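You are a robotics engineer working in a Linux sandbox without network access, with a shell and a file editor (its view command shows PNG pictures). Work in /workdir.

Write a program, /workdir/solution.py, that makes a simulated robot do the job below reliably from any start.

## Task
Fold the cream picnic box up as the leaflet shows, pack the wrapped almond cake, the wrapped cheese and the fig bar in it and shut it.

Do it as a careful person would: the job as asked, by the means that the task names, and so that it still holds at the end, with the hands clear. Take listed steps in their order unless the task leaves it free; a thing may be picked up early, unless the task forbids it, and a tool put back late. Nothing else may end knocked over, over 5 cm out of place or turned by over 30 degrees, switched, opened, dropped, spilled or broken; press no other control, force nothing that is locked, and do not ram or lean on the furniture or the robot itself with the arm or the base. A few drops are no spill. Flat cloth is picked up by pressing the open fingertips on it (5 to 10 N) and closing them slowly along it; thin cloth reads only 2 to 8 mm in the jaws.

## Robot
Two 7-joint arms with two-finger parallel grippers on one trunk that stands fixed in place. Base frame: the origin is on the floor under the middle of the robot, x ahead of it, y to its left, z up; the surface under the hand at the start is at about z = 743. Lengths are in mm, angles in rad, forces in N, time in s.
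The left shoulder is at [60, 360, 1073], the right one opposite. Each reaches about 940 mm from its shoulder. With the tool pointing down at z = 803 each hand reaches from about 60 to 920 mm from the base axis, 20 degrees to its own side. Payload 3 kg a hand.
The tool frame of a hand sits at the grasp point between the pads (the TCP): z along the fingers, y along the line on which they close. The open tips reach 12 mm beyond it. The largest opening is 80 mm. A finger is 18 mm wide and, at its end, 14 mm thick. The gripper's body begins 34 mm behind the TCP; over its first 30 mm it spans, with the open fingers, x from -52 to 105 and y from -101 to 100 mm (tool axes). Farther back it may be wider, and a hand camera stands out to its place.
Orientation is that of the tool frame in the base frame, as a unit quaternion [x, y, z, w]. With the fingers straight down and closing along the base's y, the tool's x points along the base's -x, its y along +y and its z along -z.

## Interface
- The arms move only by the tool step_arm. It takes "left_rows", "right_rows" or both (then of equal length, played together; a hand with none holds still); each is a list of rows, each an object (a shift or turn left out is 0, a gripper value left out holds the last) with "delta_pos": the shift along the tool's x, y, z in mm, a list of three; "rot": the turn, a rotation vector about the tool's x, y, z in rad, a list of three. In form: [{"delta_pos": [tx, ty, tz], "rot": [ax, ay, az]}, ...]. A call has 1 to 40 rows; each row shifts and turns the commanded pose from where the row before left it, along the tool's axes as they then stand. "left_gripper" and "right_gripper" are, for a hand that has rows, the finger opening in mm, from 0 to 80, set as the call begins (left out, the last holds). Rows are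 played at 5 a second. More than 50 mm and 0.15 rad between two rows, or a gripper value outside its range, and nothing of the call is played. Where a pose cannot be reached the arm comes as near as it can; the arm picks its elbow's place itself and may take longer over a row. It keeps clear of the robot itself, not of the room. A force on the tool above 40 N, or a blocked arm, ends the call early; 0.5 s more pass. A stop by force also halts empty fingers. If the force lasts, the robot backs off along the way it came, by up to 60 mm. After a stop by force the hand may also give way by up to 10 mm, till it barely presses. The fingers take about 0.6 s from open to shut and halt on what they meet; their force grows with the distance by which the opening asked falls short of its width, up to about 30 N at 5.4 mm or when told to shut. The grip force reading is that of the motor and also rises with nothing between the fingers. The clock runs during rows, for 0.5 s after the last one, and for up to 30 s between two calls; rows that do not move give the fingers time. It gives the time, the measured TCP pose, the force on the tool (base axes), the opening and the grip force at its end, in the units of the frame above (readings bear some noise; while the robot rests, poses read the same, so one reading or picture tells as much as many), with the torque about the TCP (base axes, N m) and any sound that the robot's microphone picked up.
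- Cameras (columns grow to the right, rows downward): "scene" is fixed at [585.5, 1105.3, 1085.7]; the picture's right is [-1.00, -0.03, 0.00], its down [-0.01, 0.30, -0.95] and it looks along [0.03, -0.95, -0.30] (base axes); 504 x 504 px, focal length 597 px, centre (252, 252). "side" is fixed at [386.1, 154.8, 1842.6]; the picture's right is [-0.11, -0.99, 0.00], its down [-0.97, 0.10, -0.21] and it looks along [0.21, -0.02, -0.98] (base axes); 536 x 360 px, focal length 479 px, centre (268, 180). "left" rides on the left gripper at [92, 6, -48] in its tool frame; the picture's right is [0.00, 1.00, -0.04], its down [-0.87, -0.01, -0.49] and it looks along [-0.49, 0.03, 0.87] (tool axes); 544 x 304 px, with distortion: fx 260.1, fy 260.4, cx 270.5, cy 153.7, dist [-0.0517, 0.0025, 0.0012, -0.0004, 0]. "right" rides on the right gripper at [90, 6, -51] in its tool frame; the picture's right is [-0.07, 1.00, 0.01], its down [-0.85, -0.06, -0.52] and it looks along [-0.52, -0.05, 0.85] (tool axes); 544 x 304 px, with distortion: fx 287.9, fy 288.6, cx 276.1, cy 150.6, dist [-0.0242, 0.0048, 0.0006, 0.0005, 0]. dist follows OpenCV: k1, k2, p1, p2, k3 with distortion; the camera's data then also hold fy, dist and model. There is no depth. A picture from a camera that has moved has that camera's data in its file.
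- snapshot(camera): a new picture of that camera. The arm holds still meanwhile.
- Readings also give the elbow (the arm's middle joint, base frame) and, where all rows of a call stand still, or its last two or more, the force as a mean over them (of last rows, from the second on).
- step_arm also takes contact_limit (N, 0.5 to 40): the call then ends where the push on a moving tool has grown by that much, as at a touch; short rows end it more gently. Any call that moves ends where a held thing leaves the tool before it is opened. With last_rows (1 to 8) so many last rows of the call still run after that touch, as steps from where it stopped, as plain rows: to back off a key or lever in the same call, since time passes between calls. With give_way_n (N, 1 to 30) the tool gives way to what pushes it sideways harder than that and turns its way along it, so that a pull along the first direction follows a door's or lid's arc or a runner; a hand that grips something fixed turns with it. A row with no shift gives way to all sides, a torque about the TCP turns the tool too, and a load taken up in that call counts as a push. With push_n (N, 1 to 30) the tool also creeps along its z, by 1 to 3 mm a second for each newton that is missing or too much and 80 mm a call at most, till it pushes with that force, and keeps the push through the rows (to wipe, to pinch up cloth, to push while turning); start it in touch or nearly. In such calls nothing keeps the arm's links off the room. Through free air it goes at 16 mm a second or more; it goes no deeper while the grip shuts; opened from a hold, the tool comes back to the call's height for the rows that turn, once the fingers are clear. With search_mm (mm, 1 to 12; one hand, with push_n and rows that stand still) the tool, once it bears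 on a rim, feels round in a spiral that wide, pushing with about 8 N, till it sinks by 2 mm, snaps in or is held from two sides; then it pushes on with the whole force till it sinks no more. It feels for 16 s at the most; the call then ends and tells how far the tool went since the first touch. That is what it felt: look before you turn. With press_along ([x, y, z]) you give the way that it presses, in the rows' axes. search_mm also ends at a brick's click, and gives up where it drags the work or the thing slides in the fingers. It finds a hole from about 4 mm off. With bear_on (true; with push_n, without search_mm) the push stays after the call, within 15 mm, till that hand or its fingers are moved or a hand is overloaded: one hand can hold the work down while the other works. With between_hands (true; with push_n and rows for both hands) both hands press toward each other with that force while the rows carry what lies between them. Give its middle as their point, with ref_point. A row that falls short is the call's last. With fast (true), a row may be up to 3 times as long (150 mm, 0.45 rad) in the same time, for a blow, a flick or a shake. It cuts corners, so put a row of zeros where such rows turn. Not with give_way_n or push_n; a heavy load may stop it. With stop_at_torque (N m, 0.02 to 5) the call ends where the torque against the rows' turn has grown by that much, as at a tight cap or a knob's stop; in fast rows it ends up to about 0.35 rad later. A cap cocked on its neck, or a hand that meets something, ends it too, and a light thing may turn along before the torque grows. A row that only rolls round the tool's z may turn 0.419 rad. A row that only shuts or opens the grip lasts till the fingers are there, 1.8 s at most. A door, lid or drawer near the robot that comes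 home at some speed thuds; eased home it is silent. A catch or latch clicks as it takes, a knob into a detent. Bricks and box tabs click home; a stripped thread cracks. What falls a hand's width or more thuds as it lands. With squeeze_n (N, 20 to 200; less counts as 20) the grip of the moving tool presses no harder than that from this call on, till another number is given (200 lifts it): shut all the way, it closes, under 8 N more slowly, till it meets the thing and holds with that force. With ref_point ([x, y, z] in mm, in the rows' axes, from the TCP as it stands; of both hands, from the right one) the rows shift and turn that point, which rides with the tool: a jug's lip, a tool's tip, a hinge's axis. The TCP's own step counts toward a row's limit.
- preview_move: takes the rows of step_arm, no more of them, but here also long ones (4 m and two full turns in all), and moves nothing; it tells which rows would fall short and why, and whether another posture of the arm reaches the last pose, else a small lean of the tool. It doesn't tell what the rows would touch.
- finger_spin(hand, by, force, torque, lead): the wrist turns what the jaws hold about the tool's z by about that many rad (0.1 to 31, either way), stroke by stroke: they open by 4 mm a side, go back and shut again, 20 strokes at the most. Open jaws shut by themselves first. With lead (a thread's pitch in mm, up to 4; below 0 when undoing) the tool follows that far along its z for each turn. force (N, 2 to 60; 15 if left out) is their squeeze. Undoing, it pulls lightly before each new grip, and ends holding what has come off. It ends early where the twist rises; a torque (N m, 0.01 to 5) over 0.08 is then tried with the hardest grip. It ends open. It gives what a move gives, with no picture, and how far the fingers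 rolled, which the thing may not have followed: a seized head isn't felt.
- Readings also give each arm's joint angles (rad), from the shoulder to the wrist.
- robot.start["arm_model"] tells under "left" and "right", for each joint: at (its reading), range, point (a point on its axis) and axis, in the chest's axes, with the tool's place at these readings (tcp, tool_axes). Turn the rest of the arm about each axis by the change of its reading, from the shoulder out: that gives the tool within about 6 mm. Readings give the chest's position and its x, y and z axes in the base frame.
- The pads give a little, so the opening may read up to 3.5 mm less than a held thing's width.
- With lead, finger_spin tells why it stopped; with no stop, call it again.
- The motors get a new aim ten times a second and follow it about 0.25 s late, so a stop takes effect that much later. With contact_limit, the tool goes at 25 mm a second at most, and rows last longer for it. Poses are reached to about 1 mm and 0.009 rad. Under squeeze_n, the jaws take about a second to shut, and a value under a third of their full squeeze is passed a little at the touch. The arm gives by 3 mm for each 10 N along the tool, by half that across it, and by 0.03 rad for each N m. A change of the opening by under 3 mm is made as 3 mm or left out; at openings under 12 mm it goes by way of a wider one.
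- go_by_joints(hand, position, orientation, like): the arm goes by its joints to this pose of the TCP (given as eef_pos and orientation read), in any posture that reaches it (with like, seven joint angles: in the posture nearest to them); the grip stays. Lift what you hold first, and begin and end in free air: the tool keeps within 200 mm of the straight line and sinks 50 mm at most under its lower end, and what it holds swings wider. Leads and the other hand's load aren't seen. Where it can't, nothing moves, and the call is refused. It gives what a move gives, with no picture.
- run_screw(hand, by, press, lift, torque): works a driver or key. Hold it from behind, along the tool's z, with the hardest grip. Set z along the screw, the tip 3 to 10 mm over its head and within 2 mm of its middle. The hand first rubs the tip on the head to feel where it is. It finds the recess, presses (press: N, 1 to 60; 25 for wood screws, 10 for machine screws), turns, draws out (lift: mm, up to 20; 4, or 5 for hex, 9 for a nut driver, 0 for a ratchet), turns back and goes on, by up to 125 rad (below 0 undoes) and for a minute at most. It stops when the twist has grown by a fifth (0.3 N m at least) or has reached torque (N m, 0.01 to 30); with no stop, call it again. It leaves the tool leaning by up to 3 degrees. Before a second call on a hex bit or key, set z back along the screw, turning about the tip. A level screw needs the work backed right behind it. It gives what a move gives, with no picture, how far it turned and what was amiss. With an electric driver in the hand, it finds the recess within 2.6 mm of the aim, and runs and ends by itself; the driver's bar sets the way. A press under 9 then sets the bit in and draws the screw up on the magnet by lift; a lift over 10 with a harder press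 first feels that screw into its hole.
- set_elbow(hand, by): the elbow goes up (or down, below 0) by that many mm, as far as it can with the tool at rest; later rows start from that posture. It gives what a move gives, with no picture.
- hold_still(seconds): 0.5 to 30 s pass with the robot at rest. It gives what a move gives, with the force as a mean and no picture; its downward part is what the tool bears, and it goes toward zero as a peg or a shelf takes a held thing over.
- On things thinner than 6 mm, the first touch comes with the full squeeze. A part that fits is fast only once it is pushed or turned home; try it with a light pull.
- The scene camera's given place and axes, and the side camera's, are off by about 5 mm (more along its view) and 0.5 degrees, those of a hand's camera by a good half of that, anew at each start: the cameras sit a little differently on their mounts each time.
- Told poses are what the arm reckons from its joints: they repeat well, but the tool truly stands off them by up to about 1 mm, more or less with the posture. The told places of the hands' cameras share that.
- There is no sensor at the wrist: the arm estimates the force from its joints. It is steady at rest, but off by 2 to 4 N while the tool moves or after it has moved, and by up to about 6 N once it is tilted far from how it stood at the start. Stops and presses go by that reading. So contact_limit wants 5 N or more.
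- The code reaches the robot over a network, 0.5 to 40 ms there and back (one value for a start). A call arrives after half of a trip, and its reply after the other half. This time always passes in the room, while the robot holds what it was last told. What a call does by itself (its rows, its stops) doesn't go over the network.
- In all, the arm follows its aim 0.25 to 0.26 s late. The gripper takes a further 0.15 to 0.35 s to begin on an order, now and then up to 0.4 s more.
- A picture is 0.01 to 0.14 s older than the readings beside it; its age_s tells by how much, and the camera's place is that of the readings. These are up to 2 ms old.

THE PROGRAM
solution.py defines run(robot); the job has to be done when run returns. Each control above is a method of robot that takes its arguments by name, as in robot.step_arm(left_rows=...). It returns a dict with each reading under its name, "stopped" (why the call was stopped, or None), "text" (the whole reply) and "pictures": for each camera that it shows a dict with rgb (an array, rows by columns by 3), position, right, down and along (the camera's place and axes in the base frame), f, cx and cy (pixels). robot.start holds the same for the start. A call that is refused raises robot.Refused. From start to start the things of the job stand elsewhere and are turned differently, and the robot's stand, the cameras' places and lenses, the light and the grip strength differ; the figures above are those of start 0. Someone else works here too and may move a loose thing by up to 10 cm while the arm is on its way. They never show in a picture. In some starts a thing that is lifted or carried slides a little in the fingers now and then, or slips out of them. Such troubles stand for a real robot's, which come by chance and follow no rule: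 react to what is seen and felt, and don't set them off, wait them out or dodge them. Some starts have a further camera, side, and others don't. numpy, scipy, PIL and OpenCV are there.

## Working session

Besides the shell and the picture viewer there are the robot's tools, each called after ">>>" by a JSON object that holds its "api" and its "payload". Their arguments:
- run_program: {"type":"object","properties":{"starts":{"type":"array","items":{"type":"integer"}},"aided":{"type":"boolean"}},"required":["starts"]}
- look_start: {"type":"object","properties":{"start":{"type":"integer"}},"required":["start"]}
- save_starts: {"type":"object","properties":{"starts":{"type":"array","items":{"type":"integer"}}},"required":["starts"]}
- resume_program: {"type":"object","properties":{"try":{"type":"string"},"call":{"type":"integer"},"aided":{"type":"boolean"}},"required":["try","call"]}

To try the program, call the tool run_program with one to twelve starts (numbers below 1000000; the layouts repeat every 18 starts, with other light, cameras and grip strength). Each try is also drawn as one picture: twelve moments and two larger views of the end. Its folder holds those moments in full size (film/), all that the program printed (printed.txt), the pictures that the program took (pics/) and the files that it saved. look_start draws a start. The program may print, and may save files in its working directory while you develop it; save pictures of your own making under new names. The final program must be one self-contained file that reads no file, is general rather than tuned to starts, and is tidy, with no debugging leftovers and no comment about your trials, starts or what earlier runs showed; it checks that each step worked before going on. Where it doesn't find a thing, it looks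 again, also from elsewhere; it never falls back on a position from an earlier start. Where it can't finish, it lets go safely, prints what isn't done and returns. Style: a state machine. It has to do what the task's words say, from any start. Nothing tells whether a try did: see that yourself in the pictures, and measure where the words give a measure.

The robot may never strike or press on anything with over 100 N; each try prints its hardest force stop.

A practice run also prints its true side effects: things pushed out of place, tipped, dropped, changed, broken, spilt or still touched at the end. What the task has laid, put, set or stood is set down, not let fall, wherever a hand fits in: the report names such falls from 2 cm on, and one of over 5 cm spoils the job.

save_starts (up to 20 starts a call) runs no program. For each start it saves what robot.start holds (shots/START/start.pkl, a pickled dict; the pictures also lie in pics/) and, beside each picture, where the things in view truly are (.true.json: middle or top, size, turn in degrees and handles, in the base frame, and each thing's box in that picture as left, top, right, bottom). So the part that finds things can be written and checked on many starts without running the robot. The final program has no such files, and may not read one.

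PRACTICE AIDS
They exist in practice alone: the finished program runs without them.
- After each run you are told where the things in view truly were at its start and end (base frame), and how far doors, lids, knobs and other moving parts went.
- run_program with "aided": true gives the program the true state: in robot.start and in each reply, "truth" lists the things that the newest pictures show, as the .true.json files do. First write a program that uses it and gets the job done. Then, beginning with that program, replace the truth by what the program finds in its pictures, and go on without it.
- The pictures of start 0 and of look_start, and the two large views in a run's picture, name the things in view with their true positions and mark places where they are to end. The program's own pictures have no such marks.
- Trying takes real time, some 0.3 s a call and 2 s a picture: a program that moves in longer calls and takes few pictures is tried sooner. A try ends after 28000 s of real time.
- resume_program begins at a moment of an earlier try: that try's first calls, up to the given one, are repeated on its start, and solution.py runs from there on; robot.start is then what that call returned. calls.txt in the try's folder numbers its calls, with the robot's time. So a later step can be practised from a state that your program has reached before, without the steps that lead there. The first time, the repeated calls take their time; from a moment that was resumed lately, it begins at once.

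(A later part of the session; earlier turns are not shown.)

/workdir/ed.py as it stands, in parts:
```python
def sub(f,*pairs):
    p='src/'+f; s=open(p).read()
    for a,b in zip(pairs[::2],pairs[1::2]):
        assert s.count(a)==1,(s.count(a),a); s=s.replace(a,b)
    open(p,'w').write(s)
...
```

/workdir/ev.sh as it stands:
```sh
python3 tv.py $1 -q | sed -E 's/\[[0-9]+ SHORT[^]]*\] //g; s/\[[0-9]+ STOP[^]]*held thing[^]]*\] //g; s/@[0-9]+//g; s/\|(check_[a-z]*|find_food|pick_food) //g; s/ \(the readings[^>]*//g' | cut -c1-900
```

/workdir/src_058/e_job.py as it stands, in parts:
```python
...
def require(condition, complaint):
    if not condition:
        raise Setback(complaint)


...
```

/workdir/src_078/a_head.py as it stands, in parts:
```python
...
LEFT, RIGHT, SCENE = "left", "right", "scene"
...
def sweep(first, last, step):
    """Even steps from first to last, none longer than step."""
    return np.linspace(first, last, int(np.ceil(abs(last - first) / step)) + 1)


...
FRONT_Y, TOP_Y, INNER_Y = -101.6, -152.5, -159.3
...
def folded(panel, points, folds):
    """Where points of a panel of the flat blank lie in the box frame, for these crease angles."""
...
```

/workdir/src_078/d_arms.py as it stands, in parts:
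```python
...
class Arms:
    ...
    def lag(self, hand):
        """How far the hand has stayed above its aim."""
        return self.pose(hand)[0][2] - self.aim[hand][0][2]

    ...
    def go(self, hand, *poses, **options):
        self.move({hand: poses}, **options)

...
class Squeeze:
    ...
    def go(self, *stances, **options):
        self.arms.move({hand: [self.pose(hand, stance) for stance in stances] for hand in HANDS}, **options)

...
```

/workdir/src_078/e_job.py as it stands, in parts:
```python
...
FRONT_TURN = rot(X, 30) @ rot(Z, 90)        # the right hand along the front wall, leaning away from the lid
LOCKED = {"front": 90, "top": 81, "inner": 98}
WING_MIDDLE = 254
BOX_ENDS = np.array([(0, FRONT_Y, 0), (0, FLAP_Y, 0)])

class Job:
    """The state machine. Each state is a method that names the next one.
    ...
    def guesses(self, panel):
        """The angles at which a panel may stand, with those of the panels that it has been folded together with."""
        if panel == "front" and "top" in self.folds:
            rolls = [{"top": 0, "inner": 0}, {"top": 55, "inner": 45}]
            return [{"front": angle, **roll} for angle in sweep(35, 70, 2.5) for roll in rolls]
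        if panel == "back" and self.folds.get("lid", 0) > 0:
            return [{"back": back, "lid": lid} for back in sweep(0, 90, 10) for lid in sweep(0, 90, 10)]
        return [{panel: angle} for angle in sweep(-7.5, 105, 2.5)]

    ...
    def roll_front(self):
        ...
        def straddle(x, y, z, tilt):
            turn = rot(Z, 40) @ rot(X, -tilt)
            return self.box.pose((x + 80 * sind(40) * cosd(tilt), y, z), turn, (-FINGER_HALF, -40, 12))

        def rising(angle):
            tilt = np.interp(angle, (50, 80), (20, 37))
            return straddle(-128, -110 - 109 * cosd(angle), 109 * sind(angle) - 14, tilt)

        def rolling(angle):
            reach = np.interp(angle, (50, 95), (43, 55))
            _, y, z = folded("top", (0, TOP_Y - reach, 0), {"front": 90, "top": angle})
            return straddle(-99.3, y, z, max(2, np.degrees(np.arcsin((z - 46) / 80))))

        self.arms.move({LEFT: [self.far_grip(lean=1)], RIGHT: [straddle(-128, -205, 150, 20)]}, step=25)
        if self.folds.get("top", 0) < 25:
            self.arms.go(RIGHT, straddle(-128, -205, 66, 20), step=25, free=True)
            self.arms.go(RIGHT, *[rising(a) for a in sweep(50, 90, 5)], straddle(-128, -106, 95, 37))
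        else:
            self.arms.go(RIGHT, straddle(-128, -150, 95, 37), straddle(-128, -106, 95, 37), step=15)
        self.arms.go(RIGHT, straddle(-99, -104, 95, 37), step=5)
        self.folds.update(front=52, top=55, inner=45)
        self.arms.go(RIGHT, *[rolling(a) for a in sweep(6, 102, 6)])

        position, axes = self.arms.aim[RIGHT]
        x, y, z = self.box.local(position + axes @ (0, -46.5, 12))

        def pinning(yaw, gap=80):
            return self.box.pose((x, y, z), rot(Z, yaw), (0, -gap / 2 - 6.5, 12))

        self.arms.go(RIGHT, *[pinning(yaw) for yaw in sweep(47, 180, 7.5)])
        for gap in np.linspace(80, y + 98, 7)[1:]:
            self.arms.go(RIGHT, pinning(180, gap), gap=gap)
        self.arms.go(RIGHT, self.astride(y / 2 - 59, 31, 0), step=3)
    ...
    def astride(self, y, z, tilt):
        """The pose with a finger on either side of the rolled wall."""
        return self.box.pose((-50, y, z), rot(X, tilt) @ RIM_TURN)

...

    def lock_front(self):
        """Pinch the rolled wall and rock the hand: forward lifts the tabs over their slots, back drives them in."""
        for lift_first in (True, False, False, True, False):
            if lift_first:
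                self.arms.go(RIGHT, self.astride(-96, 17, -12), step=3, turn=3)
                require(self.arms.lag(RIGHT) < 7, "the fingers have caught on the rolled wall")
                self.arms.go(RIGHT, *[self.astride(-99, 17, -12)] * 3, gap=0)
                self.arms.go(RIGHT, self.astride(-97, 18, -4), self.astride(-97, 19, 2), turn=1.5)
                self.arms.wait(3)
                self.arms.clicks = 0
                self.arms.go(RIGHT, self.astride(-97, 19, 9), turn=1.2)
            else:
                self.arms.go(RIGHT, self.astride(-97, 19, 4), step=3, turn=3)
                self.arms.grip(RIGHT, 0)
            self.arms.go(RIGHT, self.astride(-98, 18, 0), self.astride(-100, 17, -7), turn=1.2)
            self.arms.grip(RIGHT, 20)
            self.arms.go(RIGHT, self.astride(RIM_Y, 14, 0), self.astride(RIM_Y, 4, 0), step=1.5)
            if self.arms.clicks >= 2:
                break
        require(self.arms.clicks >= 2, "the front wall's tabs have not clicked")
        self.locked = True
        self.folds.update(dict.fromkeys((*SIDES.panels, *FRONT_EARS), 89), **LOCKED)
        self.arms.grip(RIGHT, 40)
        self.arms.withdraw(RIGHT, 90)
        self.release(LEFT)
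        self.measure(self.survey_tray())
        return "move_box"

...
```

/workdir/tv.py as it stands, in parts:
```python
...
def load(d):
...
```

>>> {"api": "run_program", "payload": {"starts": [0,1,2], "aided": true}}

```text
start 0: the program ran to its end; ended at 617 s after 316 calls; force stops 0; side effects: none; picture: runs/079_start0/film.png
truly, at the start (base frame, mm): cream picnic box middle [586.0, 234.0, 744.0], turned 11.0 degrees; wrapped almond cake middle [550.0, -223.0, 764.0], turned -33.0 degrees; cream picnic box inside top [586.0, 235.0, 746.0], turned 11.0 degrees; wrapped cheese middle [589.0, -130.0, 763.0], turned -19.0 degrees; fig bar middle [636.0, -75.0, 762.0], turned -31.0 degrees; picnic serving board middle [594.0, -148.0, 748.0], turned 143.0 degrees; cream picnic box back wall middle [562.0, 359.0, 744.0], turned to -0.0 degrees (shut 90.0, open 0.0); cream picnic box right back ear middle [682.0, 381.0, 744.0], turned to 0.0 degrees (shut 90.0, open 0.0); cream picnic box right side middle [706.0, 257.0, 744.0], turned to 0.0 degrees (shut 90.0, open 0.0); cream picnic box lid middle [539.0, 478.0, 744.0], turned to 0.0 degrees (shut 90.0, open 0.0); cream picnic box left back ear middle [442.0, 335.0, 744.0], turned to 0.0 degrees (shut 90.0, open 0.0); cream picnic box right lid wing middle [648.0, 503.0, 744.0], turned to 0.0 degrees (shut 90.0, open 0.0); cream picnic box left side middle [466.0, 210.0, 744.0], turned to 0.0 degrees (shut 90.0, open 0.0); cream picnic box left lid wing middle [428.0, 460.0, 744.0], turned to 0.0 degrees (shut 90.0, open 0.0); cream picnic box front wall middle [611.0, 109.0, 744.0], turned to -0.0 degrees (shut 90.0, open 0.0); cream picnic box right front ear middle [730.0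, 132.0, 744.0], turned to -0.0 degrees (shut 90.0, open 0.0)
truly, at the end (base frame, mm): cream picnic box middle [499.0, 297.0, 744.0], turned 7.0 degrees; wrapped almond cake middle [550.0, -223.0, 764.0], turned -33.0 degrees; cream picnic box inside top [499.0, 299.0, 746.0], turned 7.0 degrees; wrapped cheese middle [589.0, -130.0, 763.0], turned -19.0 degrees; fig bar middle [636.0, -75.0, 762.0], turned -31.0 degrees; cream picnic box right side middle [595.0, 308.0, 770.0], turned to 88.9 degrees (shut 90.0, open 0.0); cream picnic box right back ear middle [556.0, 401.0, 770.0], turned to 93.6 degrees (shut 90.0, open 0.0); picnic serving board middle [594.0, -148.0, 748.0], turned 143.0 degrees; cream picnic box wall top middle [510.0, 199.0, 796.0], turned to 82.8 degrees (shut 90.0, open 0.0); cream picnic box right front ear middle [578.0, 207.0, 770.0], turned to 89.6 degrees (shut 90.0, open 0.0); cream picnic box inner wall middle [510.0, 203.0, 771.0], turned to 96.3 degrees (shut 90.0, open 0.0); cream picnic box front wall middle [511.0, 196.0, 770.0], turned to 89.5 degrees (shut 90.0, open 0.0); cream picnic box back wall middle [485.0, 424.0, 744.0], turned to -0.0 degrees (shut 90.0, open 0.0); cream picnic box left back ear middle [420.0, 386.0, 770.0], turned to 92.3 degrees (shut 90.0, open 0.0); cream picnic box left side middle [403.0, 286.0, 770.0], turned to 89.0 degrees (shut 90.0, open 0.0); cream picnic box left front ear middle [443.0, 192.0, 770.0], turned to 89.6 degrees (shut 90.0, open 0.0)
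truly, parts that move: cream picnic box back wall turns from 90 (shut) to 0 (open) degrees: -0 at the start, -1.5 to 1.4 on the way, -0 at the end; cream picnic box right back ear turns from 90 (shut) to 0 (open) degrees: 0 at the start, -0.2 to 161.8 on the way, 93.6 at the end; cream picnic box right side turns from 90 (shut) to 0 (open) degrees: 0 at the start, 0 to 134.3 on the way, 88.9 at the end; cream picnic box lid turns from 90 (shut) to 0 (open) degrees: 0 at the start, 0 to 0 on the way, 0 at the end; cream picnic box left back ear turns from 90 (shut) to 0 (open) degrees: 0 at the start, 0 to 160.6 on the way, 92.3 at the end; cream picnic box right lid wing turns from 90 (shut) to 0 (open) degrees: 0 at the start, 0 to 0.2 on the way, 0.2 at the end; cream picnic box left side turns from 90 (shut) to 0 (open) degrees: 0 at the start, 0 to 133.5 on the way, 89 at the end; cream picnic box left lid wing turns from 90 (shut) to 0 (open) degrees: 0 at the start, 0 to 0.1 on the way, 0.1 at the end
lock_front: INJECTED
lock_front: the front wall's tabs have not clicked
lock_front: the front wall's tabs have not clicked
lock_front: the front wall's tabs have not clicked
Not done: folding the box, packing the almond cake, packing the cheese, packing the fig bar, shutting the lid

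start 1: the program ran to its end; ended at 342 s after 190 calls; force stops 0; side effects: none; picture: runs/079_start1/film.png
truly, at the start (base frame, mm): cream picnic box middle [617.0, 280.0, 751.0], turned 8.0 degrees; wrapped almond cake middle [674.0, -123.0, 771.0], turned 47.0 degrees; cream picnic box inside top [617.0, 282.0, 752.0], turned 8.0 degrees; wrapped cheese middle [594.0, -99.0, 770.0], turned -101.0 degrees; fig bar middle [744.0, -165.0, 770.0], turned -103.0 degrees; cream picnic box left side middle [496.0, 264.0, 751.0], turned to 0.0 degrees (shut 90.0, open 0.0); picnic serving board middle [667.0, -130.0, 755.0], turned 74.0 degrees; cream picnic box left front ear middle [513.0, 137.0, 751.0], turned to -0.0 degrees (shut 90.0, open 0.0); cream picnic box left back ear middle [479.0, 389.0, 751.0], turned to 0.0 degrees (shut 90.0, open 0.0); cream picnic box front wall middle [634.0, 154.0, 751.0], turned to -0.0 degrees (shut 90.0, open 0.0); cream picnic box back wall middle [600.0, 406.0, 751.0], turned to -0.0 degrees (shut 90.0, open 0.0); cream picnic box wall top middle [638.0, 125.0, 751.0], turned to -0.0 degrees (shut 90.0, open 0.0); cream picnic box inner wall middle [641.0, 97.0, 751.0], turned to 0.0 degrees (shut 90.0, open 0.0); cream picnic box left lid wing middle [472.0, 516.0, 751.0], turned to 0.0 degrees (shut 90.0, open 0.0); cream picnic box right side middle [738.0, 296.0, 751.0], turned to 0.0 degrees (shut 90.0, open 0.0); cream picnic box lid middle [584.0, 527.0, 751.0], turned to 0.0 degrees (shut 90.0, open 0.0)
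truly, at the end (base frame, mm): cream picnic box middle [575.0, 150.0, 751.0], turned 32.0 degrees; wrapped almond cake middle [674.0, -123.0, 771.0], turned 47.0 degrees; cream picnic box inside top [575.0, 151.0, 752.0], turned 32.0 degrees; wrapped cheese middle [594.0, -99.0, 770.0], turned -101.0 degrees; fig bar middle [744.0, -165.0, 770.0], turned -103.0 degrees; cream picnic box wall top middle [627.0, 66.0, 803.0], turned to 79.2 degrees (shut 90.0, open 0.0); cream picnic box inner wall middle [625.0, 69.0, 778.0], turned to 99.9 degrees (shut 90.0, open 0.0); cream picnic box left front ear middle [570.0, 31.0, 777.0], turned to 89.6 degrees (shut 90.0, open 0.0); cream picnic box front wall middle [629.0, 63.0, 777.0], turned to 89.5 degrees (shut 90.0, open 0.0); cream picnic box left side middle [493.0, 99.0, 777.0], turned to 88.8 degrees (shut 90.0, open 0.0); cream picnic box right front ear middle [685.0, 102.0, 777.0], turned to 89.6 degrees (shut 90.0, open 0.0); cream picnic box right side middle [658.0, 201.0, 777.0], turned to 89.0 degrees (shut 90.0, open 0.0); cream picnic box left back ear middle [467.0, 196.0, 777.0], turned to 94.5 degrees (shut 90.0, open 0.0); cream picnic box right lid wing middle [538.0, 424.0, 751.0], turned to 0.4 degrees (shut 90.0, open 0.0); cream picnic box right back ear middle [582.0, 269.0, 777.0], turned to 91.9 degrees (shut 90.0, open 0.0); cream picnic box lid flap middle [383.0, 462.0, 751.0], turned to 0.0 degrees (shut 90.0, open 0.0)
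truly, parts that move: cream picnic box left side turns from 90 (shut) to 0 (open) degrees: 0 at the start, 0 to 134.2 on the way, 88.8 at the end; cream picnic box left front ear turns from 90 (shut) to 0 (open) degrees: -0 at the start, -0.2 to 126.6 on the way, 89.6 at the end; cream picnic box left back ear turns from 90 (shut) to 0 (open) degrees: 0 at the start, -0.1 to 164.3 on the way, 94.5 at the end; cream picnic box front wall turns from 90 (shut) to 0 (open) degrees: -0 at the start, -0 to 90.9 on the way, 89.5 at the end; cream picnic box back wall turns from 90 (shut) to 0 (open) degrees: -0 at the start, -1 to 1.5 on the way, -0 at the end; cream picnic box wall top turns from 90 (shut) to 0 (open) degrees: -0 at the start, -0 to 96.5 on the way, 79.2 at the end; cream picnic box inner wall turns from 90 (shut) to 0 (open) degrees: 0 at the start, 0 to 114.3 on the way, 99.9 at the end; cream picnic box left lid wing turns from 90 (shut) to 0 (open) degrees: 0 at the start, 0 to 0.2 on the way, 0.2 at the end
lock_front: INJECTED

start 2: the program ran to its end; ended at 546 s after 301 calls; force stops 2, the hardest at 54 N; side effects: none; picture: runs/079_start2/film.png
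truly, at the start (base frame, mm): cream picnic box middle [593.0, 171.0, 748.0], turned 9.0 degrees; wrapped almond cake middle [553.0, -179.0, 767.0], turned 14.0 degrees; cream picnic box inside top [592.0, 172.0, 749.0], turned 9.0 degrees; wrapped cheese middle [643.0, -174.0, 767.0], turned -87.0 degrees; fig bar middle [727.0, -145.0, 765.0], turned 78.0 degrees; cream picnic box back wall middle [572.0, 296.0, 748.0], turned to -0.0 degrees (shut 90.0, open 0.0); cream picnic box right back ear middle [693.0, 315.0, 748.0], turned to 0.0 degrees (shut 90.0, open 0.0); cream picnic box lid middle [553.0, 417.0, 748.0], turned to 0.0 degrees (shut 90.0, open 0.0); cream picnic box left back ear middle [452.0, 276.0, 748.0], turned to 0.0 degrees (shut 90.0, open 0.0); cream picnic box right side middle [713.0, 190.0, 748.0], turned to 0.0 degrees (shut 90.0, open 0.0); cream picnic box right lid wing middle [663.0, 438.0, 748.0], turned to 0.0 degrees (shut 90.0, open 0.0); cream picnic box left side middle [472.0, 151.0, 748.0], turned to 0.0 degrees (shut 90.0, open 0.0); cream picnic box left lid wing middle [441.0, 402.0, 748.0], turned to 0.0 degrees (shut 90.0, open 0.0); picnic serving board middle [638.0, -172.0, 752.0], turned 95.0 degrees; cream picnic box front wall middle [613.0, 45.0, 748.0], turned to -0.0 degrees (shut 90.0, open 0.0); cream picnic box lid flap middle [534.0, 533.0, 748.0], turned to 0.0 degrees (shut 90.0, open 0.0)
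truly, at the end (base frame, mm): cream picnic box middle [492.0, 357.0, 748.0], turned 2.0 degrees; wrapped almond cake middle [553.0, -179.0, 767.0], turned 14.0 degrees; cream picnic box inside top [492.0, 359.0, 749.0], turned 2.0 degrees; wrapped cheese middle [643.0, -174.0, 767.0], turned -87.0 degrees; fig bar middle [727.0, -145.0, 765.0], turned 78.0 degrees; cream picnic box inner wall middle [496.0, 234.0, 814.0], turned to 23.5 degrees (shut 90.0, open 0.0); cream picnic box right front ear middle [570.0, 254.0, 779.0], turned to 75.7 degrees (shut 90.0, open 0.0); cream picnic box right side middle [594.0, 360.0, 773.0], turned to 77.4 degrees (shut 90.0, open 0.0); cream picnic box wall top middle [496.0, 222.0, 789.0], turned to 49.1 degrees (shut 90.0, open 0.0); cream picnic box front wall middle [496.0, 238.0, 767.0], turned to 47.2 degrees (shut 90.0, open 0.0); cream picnic box right back ear middle [564.0, 456.0, 779.0], turned to 94.3 degrees (shut 90.0, open 0.0); cream picnic box left front ear middle [420.0, 249.0, 779.0], turned to 74.8 degrees (shut 90.0, open 0.0); cream picnic box left side middle [390.0, 354.0, 773.0], turned to 76.3 degrees (shut 90.0, open 0.0); cream picnic box left back ear middle [415.0, 454.0, 779.0], turned to 89.3 degrees (shut 90.0, open 0.0); picnic serving board middle [638.0, -172.0, 752.0], turned 95.0 degrees; cream picnic box back wall middle [488.0, 485.0, 748.0], turned to -0.0 degrees (shut 90.0, open 0.0)
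truly, parts that move: cream picnic box back wall turns from 90 (shut) to 0 (open) degrees: -0 at the start, -1.7 to 1.6 on the way, -0 at the end; cream picnic box right back ear turns from 90 (shut) to 0 (open) degrees: 0 at the start, -0.1 to 163.2 on the way, 94.3 at the end; cream picnic box lid turns from 90 (shut) to 0 (open) degrees: 0 at the start, -0.1 to 0.2 on the way, 0 at the end; cream picnic box left back ear turns from 90 (shut) to 0 (open) degrees: 0 at the start, 0 to 157.5 on the way, 89.3 at the end; cream picnic box right side turns from 90 (shut) to 0 (open) degrees: 0 at the start, 0 to 134.3 on the way, 77.4 at the end; cream picnic box right lid wing turns from 90 (shut) to 0 (open) degrees: 0 at the start, 0 to 0.3 on the way, 0.3 at the end; cream picnic box left side turns from 90 (shut) to 0 (open) degrees: 0 at the start, 0 to 132.6 on the way, 76.3 at the end; cream picnic box left lid wing turns from 90 (shut) to 0 (open) degrees: 0 at the start, 0 to 1.4 on the way, 1.4 at the end
lock_front: INJECTED
roll_front: stopped in row 1 (right hand): the force on the tool passed its limit at 52 N (the readings are from after the stop); the commanded pose is now the measured one
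roll_front: stopped in row 1 (right hand): the force on the tool passed its limit at 54 N (the readings are from after the stop); the commanded pose is now the measured one
check_tray: the box does not look as expected
Not done: folding the box, packing the almond cake, packing the cheese, packing the fig bar, shutting the lid
```

```bash
cd /workdir && sh ev.sh 79; python3 tv.py 79 | sed -E 's/\[[0-9]+ SHORT[^]]*\] //g' | grep -o 'INJECTED.*' | cut -c1-500
```

```text
079_start0 |find_blank |crease_sides |raise_sides |fold_back_ears |hold_tray |fold_front_ears |raise_front |roll_front |lock_front [130 heard: click, click] <<lock_front: INJECTED>> |recover |straddle_front |lock_front <<lock_front: the front wall's tabs have not clicked>> |recover |straddle_front |lock_front <<lock_front: the front wall's tabs have not clicked>> |recover |straddle_front |lock_front <<lock_front: the front wall's tabs have not clicked>> |recover |straddle_front |give_up <<Not done: folding the box, packing the almond cake, packing the cheese, packing the fig bar, shutting the lid>> END L=89 R=89 LF=90 RF=90 LB=92 RB=94 F=90 T=83 I=96 cake(-10,-522,22) cheese(40,-435,21) fig(93,-385,20)
079_start1 |find_blank |crease_sides F31 |raise_sides |fold_back_ears |hold_tray |fold_front_ears |raise_front |roll_front |lock_front <<lock_front: INJECTED>> |recover |straddle_front |lock_front [164 heard: click, click] |move_box |fold_back END L=89 R=89 LF=90 RF=90 LB=94 RB=92 F=90 T=79 I=100 cake(-60,-284,22) cheese(-115,-222,21) fig(-23,-357,21)
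079_start2 |find_blank |crease_sides |raise_sides |fold_back_ears |hold_tray |fold_front_ears |raise_front |roll_front |lock_front <<lock_front: INJECTED>> |recover |hold_tray |roll_front [173 STOP row 1 (right hand): the force on the tool passed its limit at 52 N ] <<roll_front: stopped in row 1 (right hand): the force on the tool passed its limit at 52 N>> F37 |recover |hold_tray |roll_front [209 STOP row 1 (right hand): the force on the tool passed its limit at 54 N ] <<roll_front: stopped in row 1 (right hand): the force on the tool passed its limit at 54 N>> F33 |recover |raise_sides F32 |raise_sides F31 |raise_sides F32 <<check_tray: the box does not look as expected>> |recover |give_up <<Not done: folding the box, packing the almond cake, packing the cheese, packing the fig bar, shutting the lid>> END L=76 R=77 LF=75 RF=76 LB=89 RB=94 F=47 T=49 I=24 LW=1 cake(45,-538,21) cheese(13
INJECTED>> |recover@130 m43/60 |check_tray@140 (-1,2,1,-0.0 a77 R88/89 L89/89 RB98/94 LB95/93) |straddle_front@147 m91/92 |lock_front@153 <<lock_front: the front wall's tabs have not clicked>> |recover@184 m86/93 |check_tray@193 (0,0,1,0.0 a89 R88/89 L89/89 RB98/94 LB92/92) |straddle_front@199 m83/93 |lock_front@205 <<lock_front: the front wall's tabs have not clicked>> |recover@236 m87/93 |check_tray@245 (0,0,1,0.2 a89 R88/89 L89/89 RB98/94 LB92/92) |straddle_front@252 m82/91 |lock_front@258 <<
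INJECTED>> |recover@127 m37/53 |check_tray@144 (-1,2,0,-0.1 a71 R88/89 L88/88 RB95/92 LB95/95) |straddle_front@152 m85/86 |lock_front@158 [164 heard: click, click] (-1,1,0,-0.0 a90) |move_box@176 m68/70 |check_lid@184 (-2,1,0,-0.1 a84 B0/-0) (-2,1,0,-0.1 a84 Fl0/0 RW0/0 LW-2/0) |fold_back@190 END L=89 R=89 LF=90 RF=90 LB=94 RB=92 F=90 T=79 I=100 cake(-60,-284,22) cheese(-115,-222,21) fig(-23,-357,21)
INJECTED>> |recover@127 m53/54 |check_tray@144 (0,-1,0,0.1 a63 R76/77 L76/76 RB92/95 LB88/91) |hold_tray@151 m45/43 |check_front@155 (0,3,0,0.1 a59 F46/50 LF52/76 RF55/79) |roll_front@162 [173 STOP row 1 (right hand): the force on the tool passed its limit at 52 N ] <<roll_front: stopped in row 1 (right hand): the force on the tool passed its limit at 52 N (the readings are from after the stop); the commanded pose is now the measured one>> F37 |recover@173 m11/53 |check_tray@181 (0,0,0,0.0 a63 R
```

```bash
cd /workdir && python3 tv.py 79_2 162 174 | cut -c1-160; python3 - <<'E'
import glob,pickle,re
for d in sorted(glob.glob('runs/0[5-7]*')):
    try: tr=pickle.load(open(d+'/trace.pkl','rb'))
    except: continue
    st=[e['n'] for e in tr if e['kind']=='state' and e['state']=='lock_front']
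    if not st: continue
    w=[e['n'] for e in tr if e['kind']=='call' and e['name']=='hold_still' and e['n']>st[0]]
    if not w: continue
    c=[(e['n']-w[0],re.findall('heard:.*',e['last']['text'])[0].count('click')) for e in tr if e['kind']=='call' and 'click' in ''.join(re.findall('heard:.*',e['last']['text']))]
    if c!=[(2,2)]: print(d[5:],c)
E
```

```text
163 roll_f:1140 L(97,59,28.5)F(0,-2,2) R(-111,-181,137.4)F(1,2,-2) R=89 RF=86 F=49 box=499,307,746,5/0
164 roll_f:1145 R(-115,-86,72.0)F(-1,1,-1)
165 roll_f:1146 R(-86,-85,71.7)F(-2,2,-2) L=86 LF=84 box=500,306,746,5/0
166 roll_f:1148 R(-81,-22,42.0)F(-1,0,-0) L=88 LF=85 box=499,307,746,4/0
167 roll_f:1156 L(103,66,30.3)F(12,9,-0) R(-55,-105,47.3)F(-15,-7,11) L=74 R=92 LF=91 RF=89 F=65 T=67 I=24 B=-1 box=520,298,747,16/1
168 roll_f:1158 L(103,66,30.6)F(13,10,1) R(-56,-102,48.5)F(-15,-6,10)g73.3>74.2/4.1 LF=99 F=73 T=64 box=521,298,747,16/1
169 roll_f:1158 L(103,66,30.6)F(14,10,1) R(-56,-97,50.0)F(-16,-6,14)g66.7>67.5/3.6 L=75 LF=107 RF=90 F=84 T=57 box=522,297,747,17/1
170 roll_f:1158 L(103,67,30.8)F(15,12,1) R(-56,-94,50.6)F(-17,-8,15)g60.0>61.8/4.7 L=74 LF=115 F=89 T=51 I=23 box=522,298,747,17/1
171 roll_f:1158 L(104,68,30.5)F(18,14,-1) R(-56,-94,50.4)F(-19,-16,16)g53.3>56.6/9.5 L=75 LF=120 F=90 T=50 box=523,299,747,17/1
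172 roll_f:1158 L(105,71,30.9)F(21,20,-2) R(-55,-94,50.1)F(-20,-24,20)g46.7>50.2/13.2 F=91 T=51 box=524,303,747,17/1
173 roll_f:1158 R(-57,-94,50.6)F(-7,0,2)g40.0>50.9/1.3 L=74 LF=102 RF=89 F=84 T=54 box=523,307,747,15/1 STOP row 1 (right hand): the force on the tool passed it
<< roll_front: stopped in row 1 (right hand): the force on the tool passed its limit at 52 N (the readings are from after the stop); the commanded pose is now t
174 let_go:810 R(-57,-93,49.5)F(-4,-1,0)g66.9>67.2/0.4 R=91 LF=85 F=73 box=522,307,748,15/1Traceback (most recent call last):
  File "<stdin>", line 5, in <module>
KeyError: 'kind'
```

```bash
cd /workdir; python3 - <<'E'
import glob,pickle,re
n=0
for d in sorted(glob.glob('runs/0[5-7]*')):
    try:
        tr=pickle.load(open(d+'/trace.pkl','rb'))
        st=[e['n'] for e in tr if e['kind']=='state' and e['state']=='lock_front']
    except: continue
    if not st: continue
    w=[e['n'] for e in tr if e['kind']=='call' and e['name']=='hold_still' and e['n']>st[0]]
    if not w: continue
    c=[(e['n']-w[0],re.findall('heard:.*',e['last']['text'])[0].count('click')) for e in tr if e['kind']=='call' and 'click' in ''.join(re.findall('heard:.*',e['last']['text']))]
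    if c!=[(2,2)]: print(d[5:],c)
    else: n+=1
print(n)
E
cat > e.py <<'E'
from ed import *
sub('e_job.py','''        def rolling(angle):
            reach = np.interp(angle, (50, 95), (43, 55))
            _, y, z = folded("top", (0, TOP_Y - reach, 0), {"front": 90, "top": angle})
            return straddle(-99.3, y, z, max(2, np.degrees(np.arcsin((z - 46) / 80))))
''','''        def rolling(angle, front=90, x=-99.3):
            reach = np.interp(angle, (50, 95), (43, 55))
            _, y, z = folded("top", (0, TOP_Y - reach, 0), {"front": front, "top": angle})
            return straddle(x, y, z, max(2, np.degrees(np.arcsin((z - 46) / 80))))
''')
sub('e_job.py','''        if self.folds.get("top", 0) < 25:
            self.arms.go(RIGHT, straddle(-128, -205, 66, 20), step=25, free=True)
            self.arms.go(RIGHT, *[rising(a) for a in sweep(50, 90, 5)], straddle(-128, -106, 95, 37))
        else:
            self.arms.go(RIGHT, straddle(-128, -150, 95, 37), straddle(-128, -106, 95, 37), step=15)
        self.arms.go(RIGHT, straddle(-99, -104, 95, 37), step=5)
        self.folds.update(front=52, top=55, inner=45)
        self.arms.go(RIGHT, *[rolling(a) for a in sweep(6, 102, 6)])
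''','''        self.arms.go(RIGHT, straddle(-128, -205, 66, 20), step=25, free=True)
        curl = self.folds.get("top", 0)
        if curl:
            self.arms.go(RIGHT, rolling(curl, 38, -128), *[rolling(curl, a) for a in sweep(38, 90, 5)], step=7)
        else:
            self.arms.go(RIGHT, *[rising(a) for a in sweep(50, 90, 5)], straddle(-128, -106, 95, 37))
            self.arms.go(RIGHT, straddle(-99, -104, 95, 37), step=5)
        self.folds.update(CURLED)
        self.arms.go(RIGHT, *[rolling(a) for a in sweep(curl + 6, 102, 6)])
''')
sub('e_job.py','''            rolls = [{"top": 0, "inner": 0}, {"top": 55, "inner": 45}]
''','''            rolls = dict.fromkeys(CURLED, 0), CURLED
''')
sub('e_job.py','''LOCKED = {"front": 90, "top": 81, "inner": 98}
''','''LOCKED = {"front": 90, "top": 81, "inner": 98}
CURLED = {"top": 50, "inner": 15}           # the front wall when it has been rolled over and has sprung back
''')
sub('e_job.py','''                require(self.arms.lag(RIGHT) < 7, "the fingers have caught on the rolled wall")
''','''                if self.arms.lag(RIGHT) > 7:
                    self.get_past_rim()
''')
sub('e_job.py','''    def lock_front(self):
''','''    def get_past_rim(self):
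        """Lift a finger that has caught on the rim, and come down to the same aim leaning away from it."""
        self.arms.go(RIGHT, self.astride(-95, 36, 3), self.astride(-96, 20, 3), self.arms.aim[RIGHT], step=3, turn=3)
        require(self.arms.lag(RIGHT) < 7, "the fingers have caught on the rim")

    def lock_front(self):
''')
E
python3 e.py; cat > x8.py <<'E'
_rf=Job.roll_front
def wrapped(self):
    self.folds.update(CURLED); return _rf(self)
Job.roll_front=wrapped
E
python3 mk.py @79_2:roll_front:1 stop=move_box,recover +x8.py
```

```text
055_start11 []
055_start16 [(1, 2)]
055_start9 [(1, 2)]
056_start1 [(1, 2)]
056_start11 [(1, 2)]
056_start2 [(1, 2)]
056_start6 [(1, 2)]
056_start7 [(1, 2)]
058_start111 [(3, 2)]
058_start113 [(1, 2)]
058_start116 [(1, 2)]
058_start125 [(1, 2)]
059_start112 [(1, 2)]
061_start180 []
061_start181 [(1, 2)]
061_start182 [(5, 2), (8, 2)]
061_start190 [(1, 2)]
061_start192 [(5, 2), (8, 2)]
061_start193 [(4, 2), (8, 2)]
061_start194 [(3, 2)]
061_start195 [(1, 2)]
064_start214 [(21, 2)]
065_start3006 [(4, 2)]
065_start3012 [(4, 2)]
065_start3013 [(4, 2)]
065_start3023 [(4, 2)]
069_start4001 [(4, 2)]
069_start4006 [(4, 2)]
076_start1 [(3, 2)]
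076_start9 []
079_start1 [(16, 2)]
079_start2 []
38
runs/079_start2 call 162
1575 lines
```

>>> {"api": "resume_program", "payload": {"try": "079_start2", "call": 162, "aided": true}}

```text
start 2: the program ran to its end; ended at 318 s after 10 calls; force stops 1, the hardest at 50 N; side effects: wj box front is still touched; wj box roll is still touched; wj box inner is still touched; wj box right side is still touched; picture: runs/080_start2/film.png
truly, at the start (base frame, mm): cream picnic box middle [593.0, 171.0, 748.0], turned 9.0 degrees; wrapped almond cake middle [553.0, -179.0, 767.0], turned 14.0 degrees; cream picnic box inside top [592.0, 172.0, 749.0], turned 9.0 degrees; wrapped cheese middle [643.0, -174.0, 767.0], turned -87.0 degrees; fig bar middle [727.0, -145.0, 765.0], turned 78.0 degrees; cream picnic box back wall middle [572.0, 296.0, 748.0], turned to -0.0 degrees (shut 90.0, open 0.0); cream picnic box right back ear middle [693.0, 315.0, 748.0], turned to 0.0 degrees (shut 90.0, open 0.0); cream picnic box lid middle [553.0, 417.0, 748.0], turned to 0.0 degrees (shut 90.0, open 0.0); cream picnic box left back ear middle [452.0, 276.0, 748.0], turned to 0.0 degrees (shut 90.0, open 0.0); cream picnic box right side middle [713.0, 190.0, 748.0], turned to 0.0 degrees (shut 90.0, open 0.0); cream picnic box right lid wing middle [663.0, 438.0, 748.0], turned to 0.0 degrees (shut 90.0, open 0.0); cream picnic box left side middle [472.0, 151.0, 748.0], turned to 0.0 degrees (shut 90.0, open 0.0); cream picnic box left lid wing middle [441.0, 402.0, 748.0], turned to 0.0 degrees (shut 90.0, open 0.0); picnic serving board middle [638.0, -172.0, 752.0], turned 95.0 degrees; cream picnic box front wall middle [613.0, 45.0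, 748.0], turned to -0.0 degrees (shut 90.0, open 0.0); cream picnic box lid flap middle [534.0, 533.0, 748.0], turned to 0.0 degrees (shut 90.0, open 0.0)
truly, at the end (base frame, mm): cream picnic box middle [523.0, 305.0, 750.0], turned 15.0 degrees; wrapped almond cake middle [553.0, -179.0, 767.0], turned 14.0 degrees; cream picnic box inside top [522.0, 306.0, 751.0], turned 15.0 degrees; wrapped cheese middle [643.0, -174.0, 767.0], turned -87.0 degrees; fig bar middle [727.0, -145.0, 765.0], turned 78.0 degrees; cream picnic box left front ear middle [472.0, 198.0, 780.0], turned to 108.1 degrees (shut 90.0, open 0.0); cream picnic box right back ear middle [562.0, 415.0, 776.0], turned to 94.6 degrees (shut 90.0, open 0.0); cream picnic box right side middle [615.0, 330.0, 775.0], turned to 91.3 degrees (shut 90.0, open 0.0); cream picnic box left side middle [423.0, 276.0, 774.0], turned to 73.7 degrees (shut 90.0, open 0.0); cream picnic box inner wall middle [543.0, 231.0, 811.0], turned to 23.1 degrees (shut 90.0, open 0.0); cream picnic box wall top middle [550.0, 205.0, 801.0], turned to 52.2 degrees (shut 90.0, open 0.0); cream picnic box front wall middle [550.0, 205.0, 773.0], turned to 86.6 degrees (shut 90.0, open 0.0); cream picnic box back wall middle [489.0, 427.0, 752.0], turned to -1.5 degrees (shut 90.0, open 0.0); cream picnic box right front ear middle [613.0, 227.0, 773.0], turned to 89.5 degrees (shut 90.0, open 0.0); cream picnic box left back ear middle [423.0, 378.0, 784.0], turned to 90.7 degrees (shut 90.0, open 0.0); cream picnic box right lid wing middle [564.0, 578.0, 750.0], turned to 0.3 degrees (shut 90.0, open 0.0)
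truly, parts that move: cream picnic box back wall turns from 90 (shut) to 0 (open) degrees: -0 at the start, -1.5 to 1.6 on the way, -1.5 at the end; cream picnic box right back ear turns from 90 (shut) to 0 (open) degrees: 0 at the start, -0.1 to 163.2 on the way, 94.6 at the end; cream picnic box lid turns from 90 (shut) to 0 (open) degrees: 0 at the start, 0 to 0 on the way, 0 at the end; cream picnic box left back ear turns from 90 (shut) to 0 (open) degrees: 0 at the start, 0 to 157.5 on the way, 90.7 at the end; cream picnic box right side turns from 90 (shut) to 0 (open) degrees: 0 at the start, 0 to 134.3 on the way, 91.3 at the end; cream picnic box right lid wing turns from 90 (shut) to 0 (open) degrees: 0 at the start, 0 to 0.3 on the way, 0.3 at the end; cream picnic box left side turns from 90 (shut) to 0 (open) degrees: 0 at the start, 0 to 132.6 on the way, 73.7 at the end; cream picnic box left lid wing turns from 90 (shut) to 0 (open) degrees: 0 at the start, 0 to 0.2 on the way, 0.2 at the end
roll_front: stopped in row 1 (right hand): the force on the tool passed its limit at 50 N (the readings are from after the stop); the commanded pose is now the measured one
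```

```bash
cd /workdir && python3 tv.py 80 roll_front lock_front | cut -c1-150 | head -26
```

```text
163 roll_f:1141 L(97,59,28.3)F(1,0,1) R(-111,-182,136.6)F(0,3,1) L=76 R=88 LF=76 RF=86 LB=91 RB=95 F=50 T=57 I=28 box=498,307,746,5/0 cake=553,-179,76
164 roll_f:1142 R(-111,-182,52.8)F(0,2,-2)
165 roll_f:1145 R(-83,-47,63.7)F(-1,1,-3) L=89 R=89 LF=86 F=49 box=498,307,746,4/0
166 roll_f:1150 R(-80,-22,41.8)F(1,2,-2) L=88 box=499,307,746,5/0
167 roll_f:1158 L(102,66,30.8)F(11,11,0) R(-55,-106,46.9)F(-14,-8,12) L=74 R=92 LF=85 RF=89 F=66 T=61 I=27 B=-1 box=520,298,747,16/1
168 roll_f:1160 L(102,66,30.9)F(12,11,-0) R(-55,-102,49.1)F(-15,-9,14)g73.3>74.2/5.1 LF=96 F=74 I=25 box=521,298,747,17/1
169 roll_f:1160 L(102,66,30.9)F(13,11,-0) R(-56,-98,49.6)F(-17,-8,17)g66.7>67.8/4.9 L=75 LF=105 F=82 T=59 I=24
170 roll_f:1160 L(104,68,31.0)F(16,13,-0) R(-56,-95,50.0)F(-19,-10,18)g60.0>61.4/5.9 LF=110 RF=90 F=87 T=53 I=23 box=522,299,748,17/1
171 roll_f:1160 L(104,68,30.7)F(17,14,-2) R(-56,-95,49.9)F(-19,-16,20)g53.3>56.0/9.0 L=74 LF=121 F=90 T=50 box=522,299,747,17/1
172 roll_f:1160 L(107,71,31.3)F(7,3,-0) R(-57,-96,50.4)F(-6,0,1)g46.7>47.4/1.5 R=91 LF=108 F=87 T=52 B=-2 box=523,305,748,15/1 STOP row 1 (right hand)
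<< roll_front: stopped in row 1 (right hand): the force on the tool passed its limit at 50 N (the readings are from after the stop); the commanded pos
```

```bash
cd /workdir && cat > e.py <<'E'
from ed import *
sub('e_job.py','''        def rolling(angle, front=90, x=-99.3):
            reach = np.interp(angle, (50, 95), (43, 55))
            _, y, z = folded("top", (0, TOP_Y - reach, 0), {"front": front, "top": angle})
            return straddle(x, y, z, max(2, np.degrees(np.arcsin((z - 46) / 80))))
''','''        def rolling(angle):
            reach = np.interp(angle, (50, 95), (43, 55))
            _, y, z = folded("top", (0, TOP_Y - reach, 0), {"front": 90, "top": angle})
            return straddle(-99.3, y, z, max(2, np.degrees(np.arcsin((z - 46) / 80))))
''')
sub('e_job.py','''        curl = self.folds.get("top", 0)
        if curl:
            self.arms.go(RIGHT, rolling(curl, 38, -128), *[rolling(curl, a) for a in sweep(38, 90, 5)], step=7)
        else:
            self.arms.go(RIGHT, *[rising(a) for a in sweep(50, 90, 5)], straddle(-128, -106, 95, 37))
            self.arms.go(RIGHT, straddle(-99, -104, 95, 37), step=5)
        self.folds.update(CURLED)
        self.arms.go(RIGHT, *[rolling(a) for a in sweep(curl + 6, 102, 6)])
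''','''        if self.folds.get("top"):
            over_curl = (-128, -142, 52), (-99.3, -142, 52), (-99.3, -90, 53), (-99.3, -72, 48), (-99.3, -56, 35)
            self.arms.go(RIGHT, *[straddle(*point, 5) for point in over_curl], step=5)
        else:
            self.arms.go(RIGHT, *[rising(a) for a in sweep(50, 90, 5)], straddle(-128, -106, 95, 37))
            self.arms.go(RIGHT, straddle(-99, -104, 95, 37), step=5)
            self.folds.update(CURLED)
            self.arms.go(RIGHT, *[rolling(a) for a in sweep(6, 102, 6)])
''')
sub('e_job.py','{"top": 50, "inner": 15}','{"top": 55, "inner": 20}')
sub('e_job.py','''                self.arms.clicks = 0
''','')
E
python3 e.py; python3 mk.py @79_2:roll_front:1 stop=move_box,recover +x8.py
```

```text
runs/079_start2 call 162
1574 lines
```

>>> {"api": "resume_program", "payload": {"try": "079_start2", "call": 162, "aided": true}}

```text
start 2: the program ran to its end; ended at 353 s after 31 calls; force stops 0; side effects: none; picture: runs/081_start2/film.png
truly, at the start (base frame, mm): cream picnic box middle [593.0, 171.0, 748.0], turned 9.0 degrees; wrapped almond cake middle [553.0, -179.0, 767.0], turned 14.0 degrees; cream picnic box inside top [592.0, 172.0, 749.0], turned 9.0 degrees; wrapped cheese middle [643.0, -174.0, 767.0], turned -87.0 degrees; fig bar middle [727.0, -145.0, 765.0], turned 78.0 degrees; cream picnic box back wall middle [572.0, 296.0, 748.0], turned to -0.0 degrees (shut 90.0, open 0.0); cream picnic box right back ear middle [693.0, 315.0, 748.0], turned to 0.0 degrees (shut 90.0, open 0.0); cream picnic box lid middle [553.0, 417.0, 748.0], turned to 0.0 degrees (shut 90.0, open 0.0); cream picnic box left back ear middle [452.0, 276.0, 748.0], turned to 0.0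 degrees (shut 90.0, open 0.0); cream picnic box right side middle [713.0, 190.0, 748.0], turned to 0.0 degrees (shut 90.0, open 0.0); cream picnic box right lid wing middle [663.0, 438.0, 748.0], turned to 0.0 degrees (shut 90.0, open 0.0); cream picnic box left side middle [472.0, 151.0, 748.0], turned to 0.0 degrees (shut 90.0, open 0.0); cream picnic box left lid wing middle [441.0, 402.0, 748.0], turned to 0.0 degrees (shut 90.0, open 0.0); picnic serving board middle [638.0, -172.0, 752.0], turned 95.0 degrees; cream picnic box front wall middle [613.0, 45.0, 748.0], turned to -0.0 degrees (shut 90.0, open 0.0); cream picnic box lid flap middle [534.0, 533.0, 748.0], turned to 0.0 degrees (shut 90.0, open 0.0)
truly, at the end (base frame, mm): cream picnic box middle [500.0, 306.0, 748.0], turned 5.0 degrees; wrapped almond cake middle [553.0, -179.0, 767.0], turned 14.0 degrees; cream picnic box inside top [500.0, 308.0, 749.0], turned 5.0 degrees; wrapped cheese middle [643.0, -174.0, 767.0], turned -87.0 degrees; fig bar middle [727.0, -145.0, 765.0], turned 78.0 degrees; cream picnic box wall top middle [509.0, 208.0, 799.0], turned to 79.0 degrees (shut 90.0, open 0.0); cream picnic box front wall middle [509.0, 205.0, 773.0], turned to 89.6 degrees (shut 90.0, open 0.0); cream picnic box inner wall middle [508.0, 212.0, 775.0], turned to 100.1 degrees (shut 90.0, open 0.0); cream picnic box left front ear middle [441.0, 202.0, 774.0], turned to 89.6 degrees (shut 90.0, open 0.0); cream picnic box lid middle [477.0, 554.0, 748.0], turned to 0.0 degrees (shut 90.0, open 0.0); cream picnic box left back ear middle [422.0, 397.0, 774.0], turned to 90.5 degrees (shut 90.0, open 0.0); cream picnic box right back ear middle [559.0, 408.0, 774.0], turned to 94.5 degrees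 (shut 90.0, open 0.0); cream picnic box back wall middle [488.0, 433.0, 748.0], turned to -0.0 degrees (shut 90.0, open 0.0); cream picnic box right front ear middle [576.0, 214.0, 774.0], turned to 89.6 degrees (shut 90.0, open 0.0); cream picnic box left lid wing middle [365.0, 548.0, 748.0], turned to 0.2 degrees (shut 90.0, open 0.0); cream picnic box right lid wing middle [588.0, 568.0, 748.0], turned to 0.3 degrees (shut 90.0, open 0.0)
truly, parts that move: cream picnic box back wall turns from 90 (shut) to 0 (open) degrees: -0 at the start, -0.9 to -0 on the way, -0 at the end; cream picnic box right back ear turns from 90 (shut) to 0 (open) degrees: 0 at the start, 0 to 94.6 on the way, 94.5 at the end; cream picnic box lid turns from 90 (shut) to 0 (open) degrees: 0 at the start, 0 to 0 on the way, 0 at the end; cream picnic box left back ear turns from 90 (shut) to 0 (open) degrees: 0 at the start, 0 to 90.7 on the way, 90.5 at the end; cream picnic box right side turns from 90 (shut) to 0 (open) degrees: 0 at the start, 0 to 89.5 on the way, 89.1 at the end; cream picnic box right lid wing turns from 90 (shut) to 0 (open) degrees: 0 at the start, 0 to 0.3 on the way, 0.3 at the end; cream picnic box left side turns from 90 (shut) to 0 (open) degrees: 0 at the start, 0 to 89.5 on the way, 88.8 at the end; cream picnic box left lid wing turns from 90 (shut) to 0 (open) degrees: 0 at the start, 0 to 0.2 on the way, 0.2 at the end
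```

```bash
cd /workdir && python3 tv.py 81 roll_front lock_front | cut -c1-150 | head -26
```

```text
163 roll_f:1141 L(97,59,28.5)F(1,0,1) R(-111,-182,136.7)F(0,3,2) L=76 R=89 LF=76 RF=86 LB=91 RB=95 F=49 T=57 I=28 box=499,307,746,5/0 cake=553,-179,76
164 roll_f:1142 R(-111,-182,52.9)F(0,1,-2)
165 roll_f:1145 R(-80,-30,34.0)F(-1,3,3) L=89 LF=90 RF=90 RB=94 F=88 T=92 I=42 box=498,308,746,4/0
166 roll_f:1158 R(-50,-113,35.9)F(-1,4,-1) LF=89 RF=89 F=86 T=85 box=501,305,746,6/0
167 roll_f:1160 R(-50,-109,35.4)F(-2,1,2)g71.9>72.0/0.2 I=44
168 roll_f:1160 R(-50,-105,35.9)F(-1,4,2)g63.8>64.3/1.3 T=84 box=500,305,746,6/0
169 roll_f:1160 R(-51,-101,35.6)F(1,3,-0)g55.8>55.7/1.2 T=83 I=46
170 roll_f:1160 R(-50,-97,36.4)F(1,3,2)g47.7>48.0/1.2 T=82 I=45
171 roll_f:1160 R(-50,-94,35.8)F(1,3,0)g39.6>40.0/0.4 T=83 I=47
172 roll_f:1160 R(-50,-89,35.5)F(-1,-1,0)g31.5>32.0/3.3 LF=91 RF=90 F=89 T=84 I=46 box=501,306,746,6/0
173 roll_f:1161 R(-50,-91,33.5)F(1,2,-2) LF=89 RF=89 F=88 T=88 I=47 box=500,305,746,6/0 STOP row 2 (right hand): the held thing left the tool
174 roll_f:1162 R(-50,-94,23.0)F(0,4,0)g30.0>28.8/0.8 LF=90 RF=90 T=90 I=61
175 lock_f:1186 R(-49,-96,18.9)F(1,4,2) L=90 R=90 F=89 T=94 I=65
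176 lock_f:1189 R(-50,-98,19.8)F(-2,-4,5)g0.0>12.2/34.4 L=88 LB=90 F=90 T=71 I=109 box=501,309,746,5/0
177 lock_f:1190 R(-51,-98,19.0)F(-1,0,2) R=89 T=67 I=113 box=500,307,746,5/0
178 lock_f:1191
179 lock_f:1192 R(-50,-97,19.2)F(-1,2,2) T=64 I=115 B=-1 box=500,307,747,5/0
180 lock_f:1196 R(-50,-99,18.0)F(-2,-1,3) L=89 T=80 I=100 B=0 box=500,307,746,5/0 heard: click, click
181 lock_f:1197 R(-51,-99,18.2)F(1,3,-2)g20.0>19.8/0.0 T=79 box=500,306,746,5/0
182 lock_f:1198 R(-50,-98,8.7)F(0,-2,7)
183 lock_f:1204 R(-50,-98,8.8)F(1,1,-1)g40.0>39.7/0.0
184 lock_f:1205 R(-50,-98,93.6)F(1,0,-3)
185 releas:908 L(98,59,28.1)F(1,1,1)g40.0>39.7/0.0
186 releas:909 L(97,69,126.7)F(1,0,1)
187 look:848 L(-4,191,197.2)F(2,-1,2)g80.0>79.7/0.1 R(-22,-185,199.5)F(1,1,-2)g80.0>79.7/0.0
188 look:850
```

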